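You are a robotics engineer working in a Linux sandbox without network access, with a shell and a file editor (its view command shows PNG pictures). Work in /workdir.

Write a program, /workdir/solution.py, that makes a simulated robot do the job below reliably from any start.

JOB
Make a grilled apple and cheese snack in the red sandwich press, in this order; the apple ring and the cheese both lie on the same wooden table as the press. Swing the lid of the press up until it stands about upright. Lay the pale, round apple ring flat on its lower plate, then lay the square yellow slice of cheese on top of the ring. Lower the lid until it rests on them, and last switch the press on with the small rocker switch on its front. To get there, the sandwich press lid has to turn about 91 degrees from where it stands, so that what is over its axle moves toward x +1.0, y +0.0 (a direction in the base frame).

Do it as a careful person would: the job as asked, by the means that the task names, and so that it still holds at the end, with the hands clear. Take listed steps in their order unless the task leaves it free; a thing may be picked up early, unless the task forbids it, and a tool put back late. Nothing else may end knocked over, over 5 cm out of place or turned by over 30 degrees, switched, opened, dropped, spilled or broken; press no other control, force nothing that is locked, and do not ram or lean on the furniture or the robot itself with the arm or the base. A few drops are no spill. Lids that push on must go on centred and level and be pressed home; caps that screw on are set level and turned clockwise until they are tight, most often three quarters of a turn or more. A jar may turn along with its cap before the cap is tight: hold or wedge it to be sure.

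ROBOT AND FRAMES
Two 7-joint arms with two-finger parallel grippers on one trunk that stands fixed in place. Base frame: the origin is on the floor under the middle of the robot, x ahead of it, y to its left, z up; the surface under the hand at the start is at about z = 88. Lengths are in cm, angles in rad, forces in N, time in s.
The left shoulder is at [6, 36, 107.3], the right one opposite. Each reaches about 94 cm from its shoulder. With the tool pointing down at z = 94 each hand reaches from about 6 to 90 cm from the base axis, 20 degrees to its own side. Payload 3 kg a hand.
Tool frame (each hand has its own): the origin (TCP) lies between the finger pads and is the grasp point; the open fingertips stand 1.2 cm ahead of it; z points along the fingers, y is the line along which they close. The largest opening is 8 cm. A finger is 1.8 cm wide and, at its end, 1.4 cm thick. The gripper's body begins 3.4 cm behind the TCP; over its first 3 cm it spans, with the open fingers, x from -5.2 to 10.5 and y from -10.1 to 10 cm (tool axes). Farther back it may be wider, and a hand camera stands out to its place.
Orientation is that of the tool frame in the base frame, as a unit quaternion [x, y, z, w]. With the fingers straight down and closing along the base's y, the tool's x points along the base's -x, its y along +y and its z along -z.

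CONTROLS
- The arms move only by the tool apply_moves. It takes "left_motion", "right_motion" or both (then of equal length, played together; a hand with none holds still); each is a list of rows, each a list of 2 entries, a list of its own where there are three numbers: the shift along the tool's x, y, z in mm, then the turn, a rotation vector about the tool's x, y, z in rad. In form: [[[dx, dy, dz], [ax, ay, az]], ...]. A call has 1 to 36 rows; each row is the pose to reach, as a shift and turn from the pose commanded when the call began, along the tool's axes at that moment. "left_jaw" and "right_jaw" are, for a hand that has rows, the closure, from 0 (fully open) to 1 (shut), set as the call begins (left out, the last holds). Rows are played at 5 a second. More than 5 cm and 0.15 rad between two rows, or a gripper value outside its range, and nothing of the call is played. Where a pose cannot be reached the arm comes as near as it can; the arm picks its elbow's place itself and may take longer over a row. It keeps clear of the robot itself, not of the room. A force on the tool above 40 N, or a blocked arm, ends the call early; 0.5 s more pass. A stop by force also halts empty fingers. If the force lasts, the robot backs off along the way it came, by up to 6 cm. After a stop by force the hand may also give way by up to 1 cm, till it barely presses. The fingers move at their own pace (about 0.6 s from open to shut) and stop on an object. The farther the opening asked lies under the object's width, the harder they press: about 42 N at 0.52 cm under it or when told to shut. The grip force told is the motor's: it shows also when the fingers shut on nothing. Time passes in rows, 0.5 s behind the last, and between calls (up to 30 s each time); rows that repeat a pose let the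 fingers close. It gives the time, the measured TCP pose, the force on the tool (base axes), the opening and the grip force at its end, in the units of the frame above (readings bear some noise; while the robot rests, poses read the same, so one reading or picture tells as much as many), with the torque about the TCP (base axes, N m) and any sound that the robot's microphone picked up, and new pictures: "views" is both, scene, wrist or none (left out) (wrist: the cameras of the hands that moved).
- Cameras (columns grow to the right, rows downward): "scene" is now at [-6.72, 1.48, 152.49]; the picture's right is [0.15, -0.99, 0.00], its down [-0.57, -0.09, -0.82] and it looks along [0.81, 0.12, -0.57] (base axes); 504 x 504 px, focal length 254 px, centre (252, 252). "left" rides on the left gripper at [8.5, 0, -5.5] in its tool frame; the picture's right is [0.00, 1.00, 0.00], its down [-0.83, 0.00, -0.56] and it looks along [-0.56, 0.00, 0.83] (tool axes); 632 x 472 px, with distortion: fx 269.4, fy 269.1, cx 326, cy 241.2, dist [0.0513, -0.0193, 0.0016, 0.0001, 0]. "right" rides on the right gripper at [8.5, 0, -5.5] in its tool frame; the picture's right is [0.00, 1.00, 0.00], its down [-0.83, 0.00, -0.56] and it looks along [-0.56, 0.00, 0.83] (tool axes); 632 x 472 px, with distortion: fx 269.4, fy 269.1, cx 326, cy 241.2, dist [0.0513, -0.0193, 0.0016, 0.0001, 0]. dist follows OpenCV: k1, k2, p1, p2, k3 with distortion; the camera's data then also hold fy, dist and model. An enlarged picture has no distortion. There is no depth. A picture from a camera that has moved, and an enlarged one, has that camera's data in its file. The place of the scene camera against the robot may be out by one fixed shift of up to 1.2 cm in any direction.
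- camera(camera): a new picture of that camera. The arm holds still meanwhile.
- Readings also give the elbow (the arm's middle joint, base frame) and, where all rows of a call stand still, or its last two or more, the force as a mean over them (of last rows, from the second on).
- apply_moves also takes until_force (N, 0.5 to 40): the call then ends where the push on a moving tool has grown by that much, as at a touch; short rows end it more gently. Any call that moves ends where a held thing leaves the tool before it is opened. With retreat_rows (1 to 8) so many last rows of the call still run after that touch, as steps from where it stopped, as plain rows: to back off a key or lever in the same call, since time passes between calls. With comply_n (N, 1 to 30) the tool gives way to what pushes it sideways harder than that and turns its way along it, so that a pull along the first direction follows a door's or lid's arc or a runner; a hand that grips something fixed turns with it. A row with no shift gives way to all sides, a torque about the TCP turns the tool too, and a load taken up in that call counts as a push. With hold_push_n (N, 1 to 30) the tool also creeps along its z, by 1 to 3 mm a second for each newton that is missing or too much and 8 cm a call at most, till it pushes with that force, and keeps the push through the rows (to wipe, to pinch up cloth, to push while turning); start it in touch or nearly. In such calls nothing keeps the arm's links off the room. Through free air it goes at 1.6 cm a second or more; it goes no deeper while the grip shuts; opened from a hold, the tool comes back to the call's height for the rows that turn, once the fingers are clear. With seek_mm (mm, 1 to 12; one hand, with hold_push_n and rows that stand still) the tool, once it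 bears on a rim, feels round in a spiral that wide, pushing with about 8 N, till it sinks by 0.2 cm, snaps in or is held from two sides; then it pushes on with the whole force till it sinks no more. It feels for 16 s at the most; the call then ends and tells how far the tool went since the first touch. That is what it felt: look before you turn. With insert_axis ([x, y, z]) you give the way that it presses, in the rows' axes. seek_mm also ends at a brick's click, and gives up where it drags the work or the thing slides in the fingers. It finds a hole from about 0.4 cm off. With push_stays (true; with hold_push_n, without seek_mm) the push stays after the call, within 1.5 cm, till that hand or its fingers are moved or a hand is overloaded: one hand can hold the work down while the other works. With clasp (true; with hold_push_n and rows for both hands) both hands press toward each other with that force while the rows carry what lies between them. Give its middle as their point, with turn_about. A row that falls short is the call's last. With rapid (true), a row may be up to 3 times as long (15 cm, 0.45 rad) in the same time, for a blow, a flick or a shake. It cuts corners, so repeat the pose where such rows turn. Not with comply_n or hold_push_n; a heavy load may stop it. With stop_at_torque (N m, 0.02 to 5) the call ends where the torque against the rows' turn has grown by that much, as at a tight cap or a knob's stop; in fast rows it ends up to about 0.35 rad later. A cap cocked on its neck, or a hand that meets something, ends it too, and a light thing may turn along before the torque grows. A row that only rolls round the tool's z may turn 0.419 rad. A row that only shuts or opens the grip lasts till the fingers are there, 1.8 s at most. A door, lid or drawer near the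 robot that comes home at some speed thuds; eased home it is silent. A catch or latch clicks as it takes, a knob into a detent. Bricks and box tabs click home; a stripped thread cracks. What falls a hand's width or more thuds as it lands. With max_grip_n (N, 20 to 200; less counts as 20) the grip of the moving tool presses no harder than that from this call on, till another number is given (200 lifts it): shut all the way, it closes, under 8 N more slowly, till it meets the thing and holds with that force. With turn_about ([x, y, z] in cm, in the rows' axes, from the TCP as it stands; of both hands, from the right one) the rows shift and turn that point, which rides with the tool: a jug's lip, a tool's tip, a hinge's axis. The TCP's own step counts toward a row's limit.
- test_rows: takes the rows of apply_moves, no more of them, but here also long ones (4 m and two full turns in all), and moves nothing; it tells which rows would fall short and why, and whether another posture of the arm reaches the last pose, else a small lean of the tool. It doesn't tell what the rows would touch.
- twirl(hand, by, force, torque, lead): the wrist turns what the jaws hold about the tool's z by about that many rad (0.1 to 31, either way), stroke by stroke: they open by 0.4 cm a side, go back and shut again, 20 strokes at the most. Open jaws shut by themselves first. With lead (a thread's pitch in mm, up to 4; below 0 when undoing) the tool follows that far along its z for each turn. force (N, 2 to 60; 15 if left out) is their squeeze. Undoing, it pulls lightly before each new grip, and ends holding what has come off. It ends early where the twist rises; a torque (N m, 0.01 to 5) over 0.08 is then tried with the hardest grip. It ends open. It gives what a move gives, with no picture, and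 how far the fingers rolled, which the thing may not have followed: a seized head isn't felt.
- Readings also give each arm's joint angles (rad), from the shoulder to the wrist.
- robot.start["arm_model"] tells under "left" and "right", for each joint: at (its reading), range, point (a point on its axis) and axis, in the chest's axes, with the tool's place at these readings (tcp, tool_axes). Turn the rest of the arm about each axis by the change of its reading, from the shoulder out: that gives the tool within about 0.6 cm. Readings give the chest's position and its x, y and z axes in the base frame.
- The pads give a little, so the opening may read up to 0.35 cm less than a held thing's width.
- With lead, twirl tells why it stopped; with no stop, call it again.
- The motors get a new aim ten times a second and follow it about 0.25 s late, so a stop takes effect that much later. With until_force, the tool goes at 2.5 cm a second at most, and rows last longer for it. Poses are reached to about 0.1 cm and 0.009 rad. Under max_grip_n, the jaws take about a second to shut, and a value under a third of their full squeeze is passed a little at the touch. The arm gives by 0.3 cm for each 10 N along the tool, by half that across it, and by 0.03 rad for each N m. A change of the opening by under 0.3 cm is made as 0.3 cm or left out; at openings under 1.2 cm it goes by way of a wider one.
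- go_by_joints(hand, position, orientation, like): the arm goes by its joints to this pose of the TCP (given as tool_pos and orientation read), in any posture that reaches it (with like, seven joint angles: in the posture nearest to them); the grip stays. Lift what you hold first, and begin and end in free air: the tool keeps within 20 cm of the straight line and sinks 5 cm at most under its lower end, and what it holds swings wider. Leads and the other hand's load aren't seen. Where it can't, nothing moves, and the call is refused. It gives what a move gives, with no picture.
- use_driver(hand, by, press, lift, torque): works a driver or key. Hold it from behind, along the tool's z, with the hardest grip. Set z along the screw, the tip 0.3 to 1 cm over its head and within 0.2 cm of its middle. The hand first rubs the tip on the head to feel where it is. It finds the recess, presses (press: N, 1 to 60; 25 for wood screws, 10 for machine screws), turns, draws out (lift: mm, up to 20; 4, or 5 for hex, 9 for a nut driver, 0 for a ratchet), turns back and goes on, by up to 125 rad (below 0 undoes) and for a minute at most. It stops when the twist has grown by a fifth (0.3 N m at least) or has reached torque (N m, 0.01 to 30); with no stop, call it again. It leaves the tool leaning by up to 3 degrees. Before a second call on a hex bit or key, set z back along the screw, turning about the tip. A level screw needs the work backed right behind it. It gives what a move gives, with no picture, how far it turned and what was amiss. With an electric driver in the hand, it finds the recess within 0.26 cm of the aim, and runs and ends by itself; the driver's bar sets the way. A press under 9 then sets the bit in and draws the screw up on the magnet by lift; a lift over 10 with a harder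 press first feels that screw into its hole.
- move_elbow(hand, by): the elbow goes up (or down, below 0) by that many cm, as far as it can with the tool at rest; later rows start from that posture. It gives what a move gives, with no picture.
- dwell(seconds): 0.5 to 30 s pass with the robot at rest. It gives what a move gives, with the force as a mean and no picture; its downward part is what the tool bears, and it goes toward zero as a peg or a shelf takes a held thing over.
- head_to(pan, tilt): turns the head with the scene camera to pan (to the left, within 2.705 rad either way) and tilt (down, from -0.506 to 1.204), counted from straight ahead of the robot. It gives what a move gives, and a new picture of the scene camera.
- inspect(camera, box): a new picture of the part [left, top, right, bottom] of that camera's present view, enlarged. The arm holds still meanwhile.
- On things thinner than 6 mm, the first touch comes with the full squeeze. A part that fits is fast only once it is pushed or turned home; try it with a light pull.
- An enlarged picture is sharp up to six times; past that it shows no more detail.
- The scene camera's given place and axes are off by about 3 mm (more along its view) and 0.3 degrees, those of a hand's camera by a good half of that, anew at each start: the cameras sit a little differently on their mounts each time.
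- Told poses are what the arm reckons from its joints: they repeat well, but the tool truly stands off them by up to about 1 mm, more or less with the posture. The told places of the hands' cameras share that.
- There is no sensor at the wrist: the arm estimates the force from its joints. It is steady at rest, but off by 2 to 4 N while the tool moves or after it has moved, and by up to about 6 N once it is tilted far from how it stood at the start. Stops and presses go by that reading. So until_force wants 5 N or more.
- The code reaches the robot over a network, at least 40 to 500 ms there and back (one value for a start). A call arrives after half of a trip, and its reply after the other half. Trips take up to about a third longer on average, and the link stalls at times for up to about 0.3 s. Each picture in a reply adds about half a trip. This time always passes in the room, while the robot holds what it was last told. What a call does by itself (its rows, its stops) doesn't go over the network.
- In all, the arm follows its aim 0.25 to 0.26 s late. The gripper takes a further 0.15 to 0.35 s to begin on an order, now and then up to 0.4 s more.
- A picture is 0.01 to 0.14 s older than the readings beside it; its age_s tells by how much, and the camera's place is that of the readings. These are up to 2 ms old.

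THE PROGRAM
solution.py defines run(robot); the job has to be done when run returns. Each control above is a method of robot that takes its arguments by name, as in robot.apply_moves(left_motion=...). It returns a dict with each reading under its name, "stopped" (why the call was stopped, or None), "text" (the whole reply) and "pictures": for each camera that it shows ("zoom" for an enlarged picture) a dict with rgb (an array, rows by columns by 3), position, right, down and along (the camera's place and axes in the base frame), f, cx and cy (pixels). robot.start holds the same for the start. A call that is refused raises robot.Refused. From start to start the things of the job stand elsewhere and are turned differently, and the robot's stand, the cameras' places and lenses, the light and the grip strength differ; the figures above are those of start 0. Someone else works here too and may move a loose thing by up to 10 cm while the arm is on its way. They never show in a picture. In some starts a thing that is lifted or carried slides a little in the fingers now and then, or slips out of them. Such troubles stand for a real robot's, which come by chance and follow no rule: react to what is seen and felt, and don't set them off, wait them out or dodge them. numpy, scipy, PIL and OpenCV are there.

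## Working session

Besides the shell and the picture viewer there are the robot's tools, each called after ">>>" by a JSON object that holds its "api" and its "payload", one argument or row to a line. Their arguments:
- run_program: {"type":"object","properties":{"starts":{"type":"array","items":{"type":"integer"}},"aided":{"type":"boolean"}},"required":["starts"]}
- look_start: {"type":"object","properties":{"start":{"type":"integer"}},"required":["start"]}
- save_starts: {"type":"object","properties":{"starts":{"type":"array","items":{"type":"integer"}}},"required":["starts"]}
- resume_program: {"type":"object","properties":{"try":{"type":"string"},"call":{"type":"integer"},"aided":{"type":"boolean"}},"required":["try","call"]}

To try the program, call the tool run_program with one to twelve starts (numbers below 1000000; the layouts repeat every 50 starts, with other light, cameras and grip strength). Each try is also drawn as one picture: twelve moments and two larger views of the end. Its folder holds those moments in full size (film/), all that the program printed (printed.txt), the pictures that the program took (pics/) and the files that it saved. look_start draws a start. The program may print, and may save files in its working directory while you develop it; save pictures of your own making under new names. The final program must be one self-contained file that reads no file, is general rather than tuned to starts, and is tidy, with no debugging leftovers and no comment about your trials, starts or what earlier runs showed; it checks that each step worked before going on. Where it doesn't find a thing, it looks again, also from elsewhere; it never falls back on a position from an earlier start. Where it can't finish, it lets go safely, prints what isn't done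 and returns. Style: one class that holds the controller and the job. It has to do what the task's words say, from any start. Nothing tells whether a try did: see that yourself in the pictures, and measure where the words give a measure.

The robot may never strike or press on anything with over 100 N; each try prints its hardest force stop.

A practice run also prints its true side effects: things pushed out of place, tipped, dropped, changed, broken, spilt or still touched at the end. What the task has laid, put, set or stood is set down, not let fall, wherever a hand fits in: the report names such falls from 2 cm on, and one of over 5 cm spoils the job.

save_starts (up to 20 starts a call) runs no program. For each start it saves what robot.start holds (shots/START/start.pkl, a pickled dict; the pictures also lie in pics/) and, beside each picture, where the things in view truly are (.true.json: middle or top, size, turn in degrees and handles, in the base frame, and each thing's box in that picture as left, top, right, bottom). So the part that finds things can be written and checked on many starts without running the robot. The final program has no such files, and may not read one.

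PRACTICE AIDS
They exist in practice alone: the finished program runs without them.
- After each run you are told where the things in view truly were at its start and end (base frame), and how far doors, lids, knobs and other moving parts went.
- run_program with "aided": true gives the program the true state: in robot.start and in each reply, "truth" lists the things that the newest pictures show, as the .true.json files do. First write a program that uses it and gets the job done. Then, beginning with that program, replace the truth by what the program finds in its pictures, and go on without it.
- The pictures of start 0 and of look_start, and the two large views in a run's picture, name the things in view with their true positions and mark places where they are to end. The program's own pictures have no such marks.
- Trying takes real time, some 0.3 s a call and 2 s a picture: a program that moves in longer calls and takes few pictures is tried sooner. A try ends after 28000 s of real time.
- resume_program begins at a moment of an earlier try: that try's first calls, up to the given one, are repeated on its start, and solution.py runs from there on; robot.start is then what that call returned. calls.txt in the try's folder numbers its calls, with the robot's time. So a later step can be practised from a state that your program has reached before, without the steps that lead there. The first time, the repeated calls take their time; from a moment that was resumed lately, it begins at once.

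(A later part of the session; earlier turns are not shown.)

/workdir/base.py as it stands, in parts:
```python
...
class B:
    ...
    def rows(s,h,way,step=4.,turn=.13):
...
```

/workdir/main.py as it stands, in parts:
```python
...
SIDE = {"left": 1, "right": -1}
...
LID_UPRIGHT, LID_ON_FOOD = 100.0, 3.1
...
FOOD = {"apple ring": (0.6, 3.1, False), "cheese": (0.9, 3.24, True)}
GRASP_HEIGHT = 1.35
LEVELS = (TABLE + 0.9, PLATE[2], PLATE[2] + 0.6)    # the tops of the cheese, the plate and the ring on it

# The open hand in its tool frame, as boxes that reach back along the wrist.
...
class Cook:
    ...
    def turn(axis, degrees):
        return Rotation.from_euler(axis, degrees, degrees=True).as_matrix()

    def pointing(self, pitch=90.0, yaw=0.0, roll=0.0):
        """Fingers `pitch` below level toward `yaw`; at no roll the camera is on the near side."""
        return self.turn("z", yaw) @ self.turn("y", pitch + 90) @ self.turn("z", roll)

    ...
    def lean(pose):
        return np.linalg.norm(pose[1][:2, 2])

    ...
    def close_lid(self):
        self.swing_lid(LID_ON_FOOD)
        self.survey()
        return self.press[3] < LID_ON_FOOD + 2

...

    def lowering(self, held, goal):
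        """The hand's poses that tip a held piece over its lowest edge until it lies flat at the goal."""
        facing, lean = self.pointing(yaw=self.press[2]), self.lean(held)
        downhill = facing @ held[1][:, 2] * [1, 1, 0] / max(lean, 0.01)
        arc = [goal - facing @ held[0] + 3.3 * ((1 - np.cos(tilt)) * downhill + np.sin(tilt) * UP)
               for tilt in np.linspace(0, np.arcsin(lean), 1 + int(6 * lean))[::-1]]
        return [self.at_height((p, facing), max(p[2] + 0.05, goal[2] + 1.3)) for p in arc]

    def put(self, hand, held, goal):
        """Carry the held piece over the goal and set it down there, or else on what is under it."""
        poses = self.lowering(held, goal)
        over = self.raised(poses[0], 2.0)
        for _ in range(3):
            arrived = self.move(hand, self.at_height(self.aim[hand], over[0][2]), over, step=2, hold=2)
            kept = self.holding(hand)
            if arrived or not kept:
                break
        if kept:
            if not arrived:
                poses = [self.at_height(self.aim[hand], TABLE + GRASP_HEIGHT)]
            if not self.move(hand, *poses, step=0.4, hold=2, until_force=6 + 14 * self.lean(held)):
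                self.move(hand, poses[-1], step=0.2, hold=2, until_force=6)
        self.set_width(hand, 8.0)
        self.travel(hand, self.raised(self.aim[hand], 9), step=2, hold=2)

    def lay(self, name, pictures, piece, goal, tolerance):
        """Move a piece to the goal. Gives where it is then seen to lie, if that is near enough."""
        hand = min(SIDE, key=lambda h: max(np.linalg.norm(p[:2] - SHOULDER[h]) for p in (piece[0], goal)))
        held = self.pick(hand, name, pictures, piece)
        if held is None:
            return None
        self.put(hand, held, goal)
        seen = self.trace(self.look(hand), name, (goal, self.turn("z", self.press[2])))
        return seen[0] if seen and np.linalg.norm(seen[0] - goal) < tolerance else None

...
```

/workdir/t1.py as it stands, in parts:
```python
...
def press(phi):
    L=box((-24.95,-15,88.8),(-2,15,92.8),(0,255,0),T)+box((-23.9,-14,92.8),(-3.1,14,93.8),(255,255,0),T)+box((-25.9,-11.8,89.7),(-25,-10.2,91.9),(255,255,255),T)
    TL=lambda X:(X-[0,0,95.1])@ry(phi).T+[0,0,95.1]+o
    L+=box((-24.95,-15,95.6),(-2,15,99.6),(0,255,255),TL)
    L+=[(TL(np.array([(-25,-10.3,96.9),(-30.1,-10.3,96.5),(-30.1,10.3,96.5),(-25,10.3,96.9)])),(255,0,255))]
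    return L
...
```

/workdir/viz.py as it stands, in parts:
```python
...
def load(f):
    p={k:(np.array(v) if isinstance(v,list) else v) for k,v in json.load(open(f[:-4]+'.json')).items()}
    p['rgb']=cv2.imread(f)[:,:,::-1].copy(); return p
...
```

>>> {"api": "run_program", "payload": {
  "starts": [209,21,56,57,201,208],
  "aided": true
}}

```text
start 209: the program ran to its end; ended at 1415 s after 517 calls; force stops 0; side effects: none; picture: runs/025_start209/film.png
truly, at the start (base frame, cm): sandwich press lid middle [65.3, -5.0, 97.3], turned to -0.0 degrees (shut 0.0, open 100.0); apple ring middle [47.1, -25.5, 88.3], turned -167.0 degrees; raclette cheese middle [48.5, -6.8, 88.4], turned 61.0 degrees; sandwich press switch middle [53.9, -16.0, 90.8], turned to -7.0 degrees (shut -7.0, open 7.0)
truly, at the end (base frame, cm): sandwich press lid middle [84.0, -5.0, 108.6], turned to 100.0 degrees (shut 0.0, open 100.0); apple ring middle [66.1, -4.9, 94.1], turned -163.0 degrees; second sandwich press plate top [66.0, -5.0, 93.8], turned -90.0 degrees; raclette cheese middle [65.6, -4.5, 94.9], turned -139.0 degrees; sandwich press switch middle [54.0, -16.1, 90.8], turned to -7.0 degrees (shut -7.0, open 7.0); white egg middle [32.0, -28.0, 94.2], turned -91.0 degrees; white egg middle [39.0, -28.0, 94.2], turned -91.0 degrees; nut mill crank middle [61.6, -47.0, 102.5], turned to 0.0 degrees (shut 0.0, open 360.0); chilled dough ball middle [35.1, 36.9, 89.6], turned -91.0 degrees; chilled dough ball middle [40.6, 36.9, 89.6], turned -91.0 degrees; egg cup middle [32.0, -28.0, 90.2], turned -90.0 degrees; chilled dough ball middle [35.1, 42.7, 89.6], turned -91.0 degrees; baking bowl middle [40.0, -47.0, 91.0], turned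 144.0 degrees; egg cup middle [39.0, -28.0, 90.2], turned -90.0 degrees; chilled dough ball middle [40.6, 42.7, 89.6], turned -91.0 degrees; chilled dough ball middle [35.1, 48.5, 89.6], turned -91.0 degrees
truly, parts that move: sandwich press lid turns from 0 (shut) to 100 (open) degrees: -0 at the start, -0 to 100 on the way, 100 at the end; sandwich press switch turns from -7 (shut) to 7 (open) degrees: -7 at the start, -7 to -7 on the way, -7 at the end; wafer iron dial turns from 0 (shut) to 60 (open) degrees: 0 at the start, 0 to 0 on the way, 0 at the end; nut mill crank turns from 0 (shut) to 360 (open) degrees: 0 at the start, 0 to 0 on the way, 0 at the end; top tin drawer slides from 0 (shut) to 410 (open) mm: 0 at the start, 0 to 0 on the way, 0 at the end; middle tin drawer slides from 0 (shut) to 410 (open) mm: 0 at the start, 0 to 0 on the way, 0 at the end; wafer iron lid turns from 0 (shut) to 100 (open) degrees: -0 at the start, -0 to -0 on the way, -0 at the end

start 21: the program ran to its end; ended at 1385 s after 529 calls; force stops 0; side effects: none; picture: runs/025_start21/film.png
truly, at the start (base frame, cm): sandwich press lid middle [70.3, 0.0, 97.3], turned to -0.0 degrees (shut 0.0, open 100.0); apple ring middle [48.5, -8.2, 88.3], turned -121.0 degrees; raclette cheese middle [35.1, -2.6, 88.4], turned 77.0 degrees; sandwich press switch middle [58.9, -11.0, 90.8], turned to -7.0 degrees (shut -7.0, open 7.0)
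truly, at the end (base frame, cm): sandwich press lid middle [88.9, 0.0, 108.6], turned to 100.0 degrees (shut 0.0, open 100.0); apple ring middle [70.3, -0.4, 94.1], turned 2.0 degrees; second sandwich press plate top [70.9, 0.1, 93.8], turned -90.0 degrees; raclette cheese middle [69.9, 0.2, 94.9], turned 138.0 degrees; sandwich press switch middle [58.9, -10.9, 90.8], turned to -7.0 degrees (shut -7.0, open 7.0); white egg middle [37.0, -23.0, 94.2], turned -91.0 degrees; white egg middle [44.0, -23.0, 94.2], turned -91.0 degrees; baking bowl middle [45.0, -42.0, 91.0], turned 144.0 degrees; chilled dough ball middle [40.1, 41.9, 89.6], turned -91.0 degrees; egg cup middle [37.0, -23.0, 90.2], turned -90.0 degrees; chilled dough ball middle [45.6, 41.9, 89.6], turned -91.0 degrees; chilled dough ball middle [40.1, 47.7, 89.6], turned -91.0 degrees; nut mill crank middle [66.6, -42.0, 102.5], turned to 0.0 degrees (shut 0.0, open 360.0); egg cup middle [44.0, -23.0, 90.2], turned -90.0 degrees; chilled dough ball middle [45.6, 47.7, 89.6], turned -91.0 degrees; dough tray middle [43.0, 48.0, 89.0], turned -90.0 degrees
truly, parts that move: sandwich press lid turns from 0 (shut) to 100 (open) degrees: -0 at the start, -0 to 100 on the way, 100 at the end; sandwich press switch turns from -7 (shut) to 7 (open) degrees: -7 at the start, -7 to -7 on the way, -7 at the end; nut mill crank turns from 0 (shut) to 360 (open) degrees: 0 at the start, 0 to 0 on the way, 0 at the end; wafer iron dial turns from 0 (shut) to 60 (open) degrees: 0 at the start, 0 to 0 on the way, 0 at the end; top tin drawer slides from 0 (shut) to 410 (open) mm: 0 at the start, 0 to 0 on the way, 0 at the end; wafer iron lid turns from 0 (shut) to 100 (open) degrees: -0 at the start, -0 to -0 on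 the way, -0 at the end; middle tin drawer slides from 0 (shut) to 410 (open) mm: 0 at the start, 0 to 0 on the way, 0 at the end

start 56: the program ran to its end; ended at 1258 s after 518 calls; force stops 0; side effects: none; picture: runs/025_start56/film.png
truly, at the start (base frame, cm): sandwich press lid middle [70.3, 5.0, 97.3], turned to -0.0 degrees (shut 0.0, open 100.0); apple ring middle [35.6, -9.3, 88.3], turned 167.0 degrees; raclette cheese middle [54.0, -4.2, 88.4], turned 108.0 degrees; sandwich press switch middle [58.9, -6.0, 90.8], turned to -7.0 degrees (shut -7.0, open 7.0)
truly, at the end (base frame, cm): sandwich press lid middle [89.0, 5.0, 108.6], turned to 100.0 degrees (shut 0.0, open 100.0); apple ring middle [70.9, 5.2, 94.1], turned 110.0 degrees; second sandwich press plate top [70.9, 5.0, 93.8], turned -90.0 degrees; raclette cheese middle [70.5, 4.6, 94.9], turned -135.0 degrees; sandwich press switch middle [58.9, -6.0, 90.8], turned to -7.0 degrees (shut -7.0, open 7.0); white egg middle [37.0, -18.0, 94.2], turned -91.0 degrees; baking bowl middle [45.0, -37.0, 91.0], turned 144.0 degrees; white egg middle [44.0, -18.0, 94.2], turned -91.0 degrees; chilled dough ball middle [40.1, 46.9, 89.6], turned -91.0 degrees; nut mill crank middle [66.6, -37.0, 102.5], turned to 0.0 degrees (shut 0.0, open 360.0); chilled dough ball middle [45.6, 46.9, 89.6], turned -91.0 degrees; wafer plate middle [42.0, 23.0, 89.2], turned -90.0 degrees; egg cup middle [37.0, -18.0, 90.2], turned -90.0 degrees; chilled dough ball middle [40.1, 52.7, 89.6], turned -91.0 degrees
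truly, parts that move: sandwich press lid turns from 0 (shut) to 100 (open) degrees: -0 at the start, -0 to 100 on the way, 100 at the end; sandwich press switch turns from -7 (shut) to 7 (open) degrees: -7 at the start, -7 to -7 on the way, -7 at the end; nut mill crank turns from 0 (shut) to 360 (open) degrees: 0 at the start, 0 to 0 on the way, 0 at the end; wafer iron dial turns from 0 (shut) to 60 (open) degrees: 0 at the start, 0 to 0 on the way, 0 at the end; top tin drawer slides from 0 (shut) to 410 (open) mm: 0 at the start, 0 to 0 on the way, 0 at the end; wafer iron lid turns from 0 (shut) to 100 (open) degrees: -0 at the start, -0 to -0 on the way, -0 at the end; middle tin drawer slides from 0 (shut) to 410 (open) mm: 0 at the start, 0 to 0 on the way, 0 at the end

start 57: the program ran to its end; ended at 1369 s after 519 calls; force stops 0; side effects: none; picture: runs/025_start57/film.png
truly, at the start (base frame, cm): sandwich press lid middle [65.3, -5.0, 97.3], turned to -0.0 degrees (shut 0.0, open 100.0); apple ring middle [29.2, -18.7, 88.3], turned 20.0 degrees; raclette cheese middle [44.9, -7.3, 88.4], turned -144.0 degrees; sandwich press switch middle [53.9, -16.0, 90.8], turned to -7.0 degrees (shut -7.0, open 7.0)
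truly, at the end (base frame, cm): sandwich press lid middle [83.9, -5.1, 108.6], turned to 100.0 degrees (shut 0.0, open 100.0); apple ring middle [66.0, -5.1, 94.1], turned -74.0 degrees; second sandwich press plate top [65.9, -5.0, 93.8], turned -90.0 degrees; raclette cheese middle [65.4, -5.6, 94.9], turned -43.0 degrees; sandwich press switch middle [53.8, -16.0, 90.8], turned to -7.0 degrees (shut -7.0, open 7.0); white egg middle [32.0, -28.0, 94.2], turned -91.0 degrees; white egg middle [39.0, -28.0, 94.2], turned -91.0 degrees; chilled dough ball middle [35.1, 36.9, 89.6], turned -91.0 degrees; nut mill crank middle [61.6, -47.0, 102.5], turned to 0.0 degrees (shut 0.0, open 360.0); chilled dough ball middle [35.1, 42.7, 89.6], turned -91.0 degrees; chilled dough ball middle [40.6, 36.9, 89.6], turned -91.0 degrees; chilled dough ball middle [40.6, 42.7, 89.6], turned -91.0 degrees; egg cup middle [32.0, -28.0, 90.2], turned -90.0 degrees; baking bowl middle [40.0, -47.0, 91.0], turned 144.0 degrees; egg cup middle [39.0, -28.0, 90.2], turned -90.0 degrees; chilled dough ball middle [35.1, 48.5, 89.6], turned -91.0 degrees
truly, parts that move: sandwich press lid turns from 0 (shut) to 100 (open) degrees: -0 at the start, -0 to 100 on the way, 100 at the end; sandwich press switch turns from -7 (shut) to 7 (open) degrees: -7 at the start, -7 to -7 on the way, -7 at the end; wafer iron dial turns from 0 (shut) to 60 (open) degrees: 0 at the start, 0 to 0 on the way, 0 at the end; nut mill crank turns from 0 (shut) to 360 (open) degrees: 0 at the start, 0 to 0 on the way, 0 at the end; top tin drawer slides from 0 (shut) to 410 (open) mm: 0 at the start, 0 to 0 on the way, 0 at the end; wafer iron lid turns from 0 (shut) to 100 (open) degrees: -0 at the start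, -0 to -0 on the way, -0 at the end

start 201: the program ran to its end; ended at 1477 s after 553 calls; force stops 0; side effects: none; picture: runs/025_start201/film.png
truly, at the start (base frame, cm): sandwich press lid middle [60.3, 0.0, 97.3], turned to -0.0 degrees (shut 0.0, open 100.0); apple ring middle [25.2, -7.6, 88.3], turned 100.0 degrees; raclette cheese middle [38.4, -8.9, 88.4], turned -7.0 degrees; sandwich press switch middle [48.9, -11.0, 90.8], turned to -7.0 degrees (shut -7.0, open 7.0); nut mill crank middle [56.6, -42.0, 102.5], turned to 0.0 degrees (shut 0.0, open 360.0)
truly, at the end (base frame, cm): sandwich press lid middle [79.1, 0.2, 108.6], turned to 100.0 degrees (shut 0.0, open 100.0); apple ring middle [61.0, 0.1, 94.1], turned 107.0 degrees; second sandwich press plate top [61.0, 0.1, 93.8], turned -90.0 degrees; raclette cheese middle [60.6, 0.5, 94.9], turned 42.0 degrees; sandwich press switch middle [49.1, -10.9, 90.8], turned to -7.0 degrees (shut -7.0, open 7.0); nut mill crank middle [56.6, -42.0, 102.5], turned to 0.0 degrees (shut 0.0, open 360.0); white egg middle [34.0, -23.0, 94.2], turned -91.0 degrees; white egg middle [27.0, -23.0, 94.2], turned -91.0 degrees; baking bowl middle [35.0, -42.0, 91.0], turned 144.0 degrees; chilled dough ball middle [35.6, 41.9, 89.6], turned -91.0 degrees; chilled dough ball middle [30.1, 41.9, 89.6], turned -91.0 degrees; wafer iron dial middle [49.8, 39.5, 92.2], turned to 0.0 degrees (shut 0.0, open 60.0); chilled dough ball middle [35.6, 47.7, 89.6], turned -91.0 degrees; egg cup middle [34.0, -23.0, 90.2], turned -90.0 degrees; chilled dough ball middle [30.1, 47.7, 89.6], turned -91.0 degrees; egg cup middle [27.0, -23.0, 90.2], turned -90.0 degrees
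truly, parts that move: sandwich press lid turns from 0 (shut) to 100 (open) degrees: -0 at the start, -0 to 100 on the way, 100 at the end; sandwich press switch turns from -7 (shut) to 7 (open) degrees: -7 at the start, -7 to -7 on the way, -7 at the end; nut mill crank turns from 0 (shut) to 360 (open) degrees: 0 at the start, 0 to 0 on the way, 0 at the end; wafer iron dial turns from 0 (shut) to 60 (open) degrees: 0 at the start, 0 to 0 on the way, 0 at the end; wafer iron lid turns from 0 (shut) to 100 (open) degrees: -0 at the start, -0 to -0 on the way, -0 at the end; top tin drawer slides from 0 (shut) to 410 (open) mm: 0 at the start, 0 to 0 on the way, 0 at the end; middle tin drawer slides from 0 (shut) to 410 (open) mm: 0 at the start, 0 to 0 on the way, 0 at the end

start 208: the program ran to its end; ended at 1421 s after 503 calls; force stops 0; side effects: none; picture: runs/025_start208/film.png
truly, at the start (base frame, cm): sandwich press lid middle [65.3, 10.0, 97.3], turned to -0.0 degrees (shut 0.0, open 100.0); apple ring middle [47.6, -14.4, 88.3], turned -141.0 degrees; raclette cheese middle [33.1, 11.7, 88.4], turned -89.0 degrees; sandwich press switch middle [53.9, -1.0, 90.8], turned to -7.0 degrees (shut -7.0, open 7.0); nut mill crank middle [61.6, -32.0, 102.5], turned to 0.0 degrees (shut 0.0, open 360.0); white egg middle [39.0, -13.0, 94.2], turned -91.0 degrees; white egg middle [32.0, -13.0, 94.2], turned -91.0 degrees
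truly, at the end (base frame, cm): sandwich press lid middle [84.0, 9.8, 108.6], turned to 100.0 degrees (shut 0.0, open 100.0); apple ring middle [66.1, 10.2, 94.1], turned 157.0 degrees; second sandwich press plate top [66.0, 10.1, 93.8], turned -91.0 degrees; raclette cheese middle [66.5, 9.6, 94.9], turned -41.0 degrees; sandwich press switch middle [53.9, -0.8, 90.8], turned to -7.0 degrees (shut -7.0, open 7.0); nut mill crank middle [61.6, -32.0, 102.5], turned to 0.0 degrees (shut 0.0, open 360.0); baking bowl middle [40.0, -32.0, 91.0], turned 144.0 degrees; wafer plate middle [37.0, 28.0, 89.2], turned -90.0 degrees; white egg middle [32.0, -13.0, 94.2], turned -91.0 degrees; white egg middle [39.0, -13.0, 94.2], turned -91.0 degrees; chilled dough ball middle [35.1, 51.9, 89.6], turned -91.0 degrees; chilled dough ball middle [40.6, 51.9, 89.6], turned -91.0 degrees
truly, parts that move: sandwich press lid turns from 0 (shut) to 100 (open) degrees: -0 at the start, -0 to 100 on the way, 100 at the end; sandwich press switch turns from -7 (shut) to 7 (open) degrees: -7 at the start, -7 to -7 on the way, -7 at the end; nut mill crank turns from 0 (shut) to 360 (open) degrees: 0 at the start, 0 to 0 on the way, 0 at the end; wafer iron dial turns from 0 (shut) to 60 (open) degrees: 0 at the start, 0 to 0 on the way, 0 at the end; top tin drawer slides from 0 (shut) to 410 (open) mm: 0 at the start, 0 to 0 on the way, 0 at the end; middle tin drawer slides from 0 (shut) to 410 (open) mm: 0 at the start, 0 to 0 on the way, 0 at the end
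```

```bash
cd /workdir; python - <<'E'
import json,glob,numpy as np
R=[dict(r,run=d[9:]) for d in sorted(glob.glob('runs/025_*')) for r in json.load(open(d+'/rows.json'))]
print(len(R))
print('ring yaw mod 90',sorted(int(r['ry']%90) for r in R))
for r in R:
    if np.hypot(*r['dr'])>.2 or np.hypot(*r['dc'])>.2 or not 2.85<r['lid']<3.45 or np.hypot(*r['moved'])>.3 or np.abs(r['d']).max()>1: print(r)
E
grep -h "STOP\|heard" runs/025_*/log.txt | sed -E 's/q=\[[^]]*\]//' | cut -c1-150 | head -20
```

```text
60
ring yaw mod 90 [0, 0, 2, 2, 3, 3, 4, 4, 4, 4, 11, 11, 16, 16, 17, 17, 17, 17, 19, 19, 19, 20, 20, 42, 42, 42, 42, 43, 43, 44, 44, 45, 45, 46, 46, 46, 48, 48, 48, 48, 48, 48, 55, 55, 65, 65, 67, 67, 69, 69, 70, 70, 74, 74, 80, 80, 85, 85, 86, 86]
{'k': 0, 'moved': [0.0, 0.0], 'ring': [-1.0, -9.2], 'ry': 109.0, 'd': [0.1, -0.4], 'cy': -41.0, 'lid': 2.8, 'dr': [0.0, 0.0], 'dc': [0.0, 0.0], 'z': [93.8, 94.4], 'run': 'start201'}
{'k': 1, 'moved': [0.0, 0.0], 'ring': [-1.9, -2.1], 'ry': 136.0, 'd': [0.0, -0.7], 'cy': -52.0, 'lid': 2.7, 'dr': [0.0, 0.0], 'dc': [0.0, 0.0], 'z': [93.8, 94.4], 'run': 'start201'}
{'k': 0, 'moved': [-0.1, 0.0], 'ring': [-1.5, 0.0], 'ry': 160.0, 'd': [0.1, -0.1], 'cy': 135.0, 'lid': 2.8, 'dr': [0.3, 0.0], 'dc': [0.4, 0.0], 'z': [93.8, 94.4], 'run': 'start208'}
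{'k': 1, 'moved': [0.1, 0.0], 'ring': [-1.1, 0.0], 'ry': 160.0, 'd': [-0.2, 0.4], 'cy': 138.0, 'lid': 2.8, 'dr': [-0.1, 0.0], 'dc': [-0.1, 0.1], 'z': [93.8, 94.4], 'run': 'start208'}
{'k': 2, 'moved': [0.0, 0.0], 'ring': [-0.1, -0.3], 'ry': 176.0, 'd': [0.2, 0.5], 'cy': 140.0, 'lid': 100.0, 'dr': [0.0, 0.0], 'dc': [0.0, 0.0], 'z': [93.8, 94.4], 'run': 'start208'}
{'k': 3, 'moved': [0.0, 0.0], 'ring': [0.0, -0.2], 'ry': 176.0, 'd': [-0.6, 0.5], 'cy': 139.0, 'lid': 3.2, 'dr': [0.3, 0.0], 'dc': [0.2, 0.0], 'z': [93.8, 94.4], 'run': 'start208'}
{'k': 4, 'moved': [0.0, 0.0], 'ring': [0.0, -0.1], 'ry': -161.0, 'd': [-0.1, 8.7], 'cy': 83.0, 'lid': -0.0, 'dr': [0.0, 0.0], 'dc': [0.0, 0.0], 'z': [93.8, 93.8], 'run': 'start209'}
{'k': 2, 'moved': [-0.1, 0.0], 'ring': [0.0, -0.3], 'ry': -95.0, 'd': [0.7, 8.0], 'cy': -94.0, 'lid': -0.0, 'dr': [0.0, 0.0], 'dc': [0.0, 0.0], 'z': [93.8, 93.8], 'run': 'start21'}
{'k': 3, 'moved': [0.0, 0.0], 'ring': [0.1, 0.4], 'ry': -95.0, 'd': [0.1, -1.2], 'cy': -139.0, 'lid': 3.2, 'dr': [0.0, 0.0], 'dc': [-0.1, 0.0], 'z': [93.8, 94.4], 'run': 'start21'}
#153 t=396 l n=10 [60.74, -0.81, 98.41] F[0.9, 1.2, 0.0] w=5.91 g=0.1  STOP stopped in row 10 (left hand): the held thing left the tool; the commanded
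#154 t=398 l n=8 [60.8, -0.77, 96.56] F[0.2, -0.1, 1.5] w=0.0 g=2.4  STOP stopped in row 6 (left hand): the force on the tool changed by as much as wa
#70 t=182 l n=9 [65.87, 0.04, 95.65] F[0.5, -1.8, -1.5] w=6.44 g=18.4  STOP stopped in row 9 (left hand): the force on the tool changed by as much as 
#158 t=429 l n=9 [65.96, 0.04, 95.2] F[0.2, 0.2, 1.0] w=6.47 g=19.8  STOP stopped in row 9 (left hand): the force on the tool changed by as much as wa
#174 t=467 l n=8 [66.02, 10.17, 95.99] F[-0.5, -0.6, 0.9] w=6.44 g=18.2  STOP stopped in row 8 (left hand): the force on the tool changed by as much a
#54 t=130 r n=8 [65.75, -5.22, 96.15] F[0.1, 0.1, 1.9] w=6.42 g=18.6  STOP stopped in row 7 (right hand): the force on the tool changed by as much as 
#55 t=131 r n=5 [65.8, -5.22, 96.13] F[-0.9, -0.2, 2.0] w=6.42 g=19.3  STOP stopped in row 3 (right hand): the force on the tool changed by as much as
#157 t=409 r n=9 [65.84, 4.98, 95.72] F[-0.1, 0.7, 1.3] w=6.42 g=18.6  STOP stopped in row 8 (right hand): the force on the tool changed by as much as
#266 t=709 l n=10 [65.72, 1.54, 98.55] F[0.1, 0.4, 0.2] w=4.76 g=0.1  STOP stopped in row 5 (left hand): the held thing left the tool; the commanded p
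#193 t=482 l n=9 [71.34, 3.48, 98.47] F[-0.2, -0.8, 0.7] w=4.48 g=0.1  STOP stopped in row 6 (left hand): the held thing left the tool; the commanded 
#230 t=582 l n=7 [71.04, -0.79, 96.16] F[-0.5, -0.5, 3.8] w=6.42 g=17.3  STOP stopped in row 6 (left hand): the force on the tool changed by as much a
#172 t=400 l n=9 [70.56, 5.04, 95.24] F[1.7, 0.3, 1.5] w=6.03 g=16.6  STOP stopped in row 9 (left hand): the force on the tool changed by as much as w
#453 t=1093 l n=8 [70.94, 5.37, 96.87] F[0.1, 2.3, -1.8] w=6.48 g=16.3  STOP stopped in row 5 (left hand): the force on the tool changed by as much as
#446 t=1177 r n=9 [65.98, -5.08, 95.2] F[0.3, 0.0, 1.5] w=5.76 g=19.5  STOP stopped in row 9 (right hand): the force on the tool changed by as much as
```

```bash
cd /workdir; f() { sed -E 's/q=\[[^]]*\]//; s/\([0-9.]+s\)//' | cut -c1-140; }; grep -v "spot\|fit_press" runs/025_start201/log.txt | sed -n '20,82p' | f; echo; grep -n "" runs/025_start208/log.txt | sed -n '/#17[0-9] /,/#200 /p' | head -24 | f
```

```text
#31 t=71 l n=11 [25.29, -7.44, 92.26] F[0.7, 0.8, 2.4] w=7.99 g=0.0   
   > trace apple ring left [25.19, -7.56, 88.0] moved [-0.1, 0.0] yaw 90 err [-0.01, 0.04, 0.0] tyaw 100.0 
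#33 t=74 l n=10 [25.18, -7.58, 89.34] F[0.8, -1.0, 2.2] w=7.99 g=0.1   
#34 t=77 l n=7 [25.18, -7.57, 89.35] F[0.5, -1.3, 2.0] w=5.94 g=17.9   
#35 t=83 l n=25 [61.03, -0.0, 97.36] F[0.6, 0.7, 0.4] w=5.64 g=19.1   
#36 t=85 l n=7 [61.01, -0.0, 97.36] F[0.5, 0.6, 0.6] w=5.64 g=18.2   
#37 t=88 l n=8 [60.91, 0.06, 95.26] F[0.8, 0.7, 2.2] w=5.64 g=18.7   
#38 t=90 l n=7 [60.88, 0.06, 95.21] F[0.7, -1.5, 1.1] w=7.99 g=0.1   
#39 t=92 l n=7 [60.95, 0.06, 104.18] F[1.7, 0.9, 0.8] w=7.99 g=0.0   
   > trace apple ring left [60.71, 0.14, 93.8] moved [-0.25, 0.05] yaw 0 err [0.11, 0.14, 0.0] tyaw 110.0 
#41 t=97 l n=17 [33.91, 35.9, 129.92] F[0.4, 0.5, 1.1] w=7.99 g=0.1   
#42 t=100 r n=12 [34.01, -36.06, 129.95] F[-1.1, -1.2, 0.9] w=7.99 g=0.1   
   > choose_grasp [-6.34, 0.0] room 1.50 n=640 
#46 t=106 r n=13 [33.92, -45.12, 129.95] F[-1.2, 0.0, -0.3] w=7.99 g=0.1   
#47 t=110 l n=16 [39.02, -9.04, 109.92] F[0.7, 0.4, -0.1] w=7.99 g=0.0   
#48 t=116 l n=12 [38.69, -9.08, 100.34] F[0.6, 0.3, 2.0] w=7.99 g=0.0   
   > trace cheese left [38.46, -8.83, 88.0] moved [-0.25, 0.3] yaw 83 err [0.06, 0.07, 0.05] tyaw -7.0 
   > choose_grasp [-7.34, 0.0] room 1.50 n=586 
#50 t=118 l n=1 [38.49, -8.77, 100.34] F[2.1, 0.6, 0.9] w=7.99 g=0.1   
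#51 t=122 l n=10 [38.47, -8.83, 92.39] F[0.3, 0.6, 1.1] w=7.99 g=0.1   
   > trace cheese left [38.41, -8.78, 88.0] moved [-0.05, 0.05] yaw 83 err [0.01, 0.12, 0.05] tyaw -7.0 
#53 t=126 l n=10 [38.4, -8.75, 89.3] F[1.0, 0.8, 1.5] w=7.99 g=0.1   
#54 t=129 l n=7 [38.4, -8.74, 89.31] F[0.9, 1.0, 1.4] w=6.48 g=18.1   
#55 t=133 l n=20 [60.64, 0.16, 97.82] F[1.1, -0.9, 0.3] w=6.48 g=18.2   
#56 t=136 l n=7 [60.64, 0.17, 97.82] F[1.0, -0.8, 0.2] w=6.48 g=18.4   
#57 t=138 l n=8 [60.7, 0.13, 95.75] F[0.2, 1.0, 0.7] w=6.48 g=18.3   
#58 t=141 l n=7 [60.7, 0.14, 95.77] F[-0.1, 0.3, 1.8] w=7.97 g=0.1   
#59 t=143 l n=7 [60.73, 0.16, 104.81] F[0.2, 1.2, 1.0] w=7.97 g=0.1   
   > trace cheese left [60.81, 0.24, 94.4] moved [0.1, 0.1] yaw 0 err [0.11, 0.14, -0.05] tyaw 0.0 
#61 t=148 l n=17 [33.96, 35.86, 130.07] F[-0.1, 0.0, 1.7] w=7.97 g=0.0   
#62 t=151 r n=12 [34.04, -35.92, 130.04] F[0.6, -1.1, -0.3] w=7.99 g=0.1   
#66 t=157 l n=16 [60.74, 0.3, 109.57] F[0.7, 1.8, 1.1] w=7.97 g=0.0   
#67 t=160 l n=7 [60.65, 0.15, 104.77] F[-0.2, 0.0, 2.1] w=7.97 g=0.1   
#68 t=162 l n=4 [60.78, -0.0, 97.76] F[0.8, 1.6, 1.0] w=7.97 g=0.1   
#69 t=165 l n=7 [60.71, 0.15, 95.78] F[0.1, 0.7, 1.0] w=7.97 g=0.0   
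#70 t=167 l n=7 [60.7, 0.15, 95.78] F[0.1, 0.2, 1.1] w=6.45 g=18.8   
#71 t=170 l n=8 [60.88, 10.04, 98.38] F[0.2, -0.3, 1.2] w=6.45 g=18.9   
#72 t=172 l n=9 [60.92, 9.98, 95.31] F[0.2, 0.0, 1.2] w=6.45 g=18.9   
#73 t=175 l n=7 [60.9, 9.98, 95.21] F[0.7, -0.1, 0.2] w=7.97 g=0.0   
#74 t=176 l n=3 [60.81, 9.97, 104.18] F[0.8, 0.9, 0.3] w=7.97 g=0.0   
#76 t=181 l n=17 [34.08, 36.04, 129.99] F[0.3, 0.2, 2.0] w=7.97 g=0.0   
#77 t=186 r n=18 [60.6, -0.0, 110.13] F[0.7, -1.3, -1.1] w=7.99 g=0.1   
#78 t=189 r n=8 [60.64, -0.02, 104.2] F[-1.7, -0.1, -0.6] w=7.99 g=0.1   
#79 t=191 r n=4 [60.59, 0.06, 97.03] F[-1.1, -0.2, 0.2] w=7.99 g=0.1   
#80 t=193 r n=6 [60.6, -0.07, 95.23] F[-0.1, 0.9, 0.0] w=7.99 g=0.0   
#81 t=198 r n=7 [60.6, -0.05, 95.26] F[0.6, 0.5, -0.7] w=0.0 g=20.8   
#82 t=200 r n=7 [60.86, -0.09, 98.5] F[0.0, -1.0, 0.1] w=0.0 g=21.2   
#83 t=203 r n=9 [60.83, -0.07, 95.22] F[-1.0, 0.3, -2.3] w=0.0 g=21.2   
#84 t=206 r n=7 [60.84, -0.08, 95.23] F[-1.0, 0.3, -2.3] w=7.97 g=0.2   
#85 t=207 r n=3 [60.77, -0.18, 104.15] F[0.0, -0.8, -1.5] w=7.97 g=0.1   
#87 t=212 r n=17 [33.98, -35.69, 130.13] F[-0.6, -1.5, -1.5] w=7.97 g=0.1   
#88 t=216 l n=16 [61.13, 10.08, 109.97] F[0.4, 0.9, 0.8] w=7.97 g=0.0   
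#89 t=220 l n=8 [60.92, 9.98, 104.19] F[0.7, -0.8, 1.2] w=7.97 g=0.0   
#90 t=222 l n=4 [61.07, 9.96, 97.19] F[0.3, 0.6, 0.5] w=7.97 g=0.1   
#91 t=224 l n=7 [61.02, 10.05, 95.13] F[0.6, -0.2, 2.8] w=7.97 g=0.1   
#92 t=227 l n=7 [61.03, 10.07, 95.16] F[-0.3, 0.5, 0.8] w=6.45 g=18.8   
#93 t=230 l n=13 [59.94, -9.58, 98.58] F[0.9, 1.5, 0.8] w=6.45 g=18.8   
#94 t=233 l n=8 [60.06, -9.59, 95.79] F[0.5, 2.3, 0.9] w=6.45 g=18.0   
#95 t=235 l n=7 [60.06, -9.59, 95.79] F[0.5, 2.3, 1.2] w=7.97 g=0.1   
#96 t=237 l n=4 [60.1, -9.66, 104.78] F[1.3, 0.1, -1.1] w=7.97 g=0.0   
#98 t=242 l n=19 [34.13, 35.98, 130.23] F[0.6, -1.4, 2.6] w=7.97 g=0.2   
#99 t=247 l n=19 [71.76, 5.59, 129.57] F[1.7, 0.1, 2.9] w=4.35 g=0.1   
#100 t=248 l n=3 [71.75, 5.56, 129.82] F[1.3, -0.8, 2.4] w=4.35 g=0.0   

156:#170 t=456 l n=7 [65.97, -0.1, 97.15] F[1.6, -1.3, 0.2] w=8.0 g=0.0   
157:#171 t=458 l n=7 [65.99, 0.07, 95.09] F[2.0, -0.5, -0.7] w=8.0 g=0.1   
158:#172 t=462 l n=7 [66.06, 0.13, 95.14] F[1.3, -0.7, -1.7] w=6.47 g=19.4   
159:#173 t=465 l n=9 [66.13, 10.28, 98.58] F[1.3, 0.3, -1.4] w=6.44 g=19.0   
160:#174 t=467 l n=8 [66.02, 10.17, 95.99] F[-0.5, -0.6, 0.9] w=6.44 g=18.2  STOP stopped in row 8 (left hand): the force on the tool change
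161:#175 t=470 l n=7 [66.02, 10.17, 95.99] F[-0.7, -0.6, -0.1] w=8.0 g=0.1   
162:#176 t=472 l n=3 [65.99, 10.35, 104.76] F[2.1, -0.5, -1.1] w=8.0 g=0.0   
163:#178 t=476 l n=16 [34.14, 36.01, 130.11] F[1.9, -1.0, -0.7] w=8.0 g=0.0   
164:#179 t=481 l n=17 [76.81, 15.69, 129.47] F[2.2, -1.5, -2.1] w=4.13 g=0.1   
165:#180 t=482 l n=3 [76.73, 15.53, 129.84] F[3.4, -2.9, -3.8] w=4.13 g=0.1   
166:#182 t=484 l n=2 [82.81, 15.44, 126.31] F[2.3, -2.1, -3.4] w=4.13 g=0.0   
167:#183 t=487 l n=8 [86.2, 15.5, 124.4] F[0.6, -1.2, -2.5] w=4.13 g=0.1   
168:#184 t=491 l n=7 [86.17, 15.53, 124.22] F[-2.2, 0.4, -2.9] w=2.18 g=21.1   
169:#185 t=494 l n=7 [86.16, 15.49, 124.45] F[2.3, -0.9, -3.9] w=2.69 g=0.1   
170:#186 t=502 l n=36 [50.12, 15.46, 101.03] F[1.7, -1.5, -1.2] w=2.69 g=0.0   
171:#187 t=507 l n=18 [49.62, 15.47, 96.67] F[1.5, -0.7, -1.7] w=3.59 g=0.0   
172:#188 t=510 l n=7 [49.59, 15.5, 96.7] F[2.3, -0.9, -2.6] w=4.41 g=0.1   
173:#189 t=512 l n=6 [43.21, 15.55, 105.69] F[1.1, 0.3, -2.2] w=4.41 g=0.1   
174:#192 t=523 l n=11 [76.71, 15.31, 129.88] F[0.9, -3.7, -2.9] w=4.1 g=0.0   
175:#194 t=525 l n=2 [82.72, 15.54, 126.35] F[2.3, -0.9, -2.8] w=4.1 g=0.1   
176:#195 t=528 l n=9 [86.21, 15.52, 124.37] F[1.4, -1.8, -3.1] w=4.1 g=0.0   
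177:#196 t=532 l n=7 [86.17, 15.48, 124.22] F[-0.1, -1.2, -3.3] w=2.18 g=20.3   
178:#197 t=534 l n=7 [86.26, 15.48, 124.32] F[3.1, -1.4, -3.5] w=2.69 g=0.0   
179:#198 t=543 l n=36 [89.21, 15.5, 123.46] F[0.2, -1.2, -2.7] w=2.69 g=0.0   
```

```bash
cd /workdir; cat > patch7.py <<'E'
s=open('main.py').read()
def rep(a,b,n=1):
    global s
    assert s.count(a)==n,(a,s.count(a))
    s=s.replace(a,b)
rep("    def lowering(self, held, goal):","    def lowering(self, hand, held, goal):")
rep("        facing, lean = self.pointing(yaw=self.press[2]), self.lean(held)\n",
    "        facing, lean = self.pointing(yaw=self.press[2] - CORNER_FIRST * SIDE[hand]), self.lean(held)\n")
rep("self.lowering(held, goal)","self.lowering(hand, held, goal)")
rep('(goal, self.turn("z", self.press[2])))','(goal, self.turn("z", self.press[2] + CORNER_FIRST)))')
rep("GRASP_HEIGHT = 1.35\n","GRASP_HEIGHT = 1.35\nCORNER_FIRST = 45.0    # a corner goes toward the hinge, as the lid can wedge a straight edge out of the press\n")
rep("return self.press[3] < LID_ON_FOOD + 2","return abs(self.press[3] - LID_ON_FOOD) < 2")
open('main.py','w').write(s)
E
python patch7.py; awk 'length>120' main.py; cp main.py main_v4.py; cat main.py dbg.py > solution.py; python -m pyflakes main.py 2>&1 | head
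```

```text
python3.13: No module named pyflakes
```

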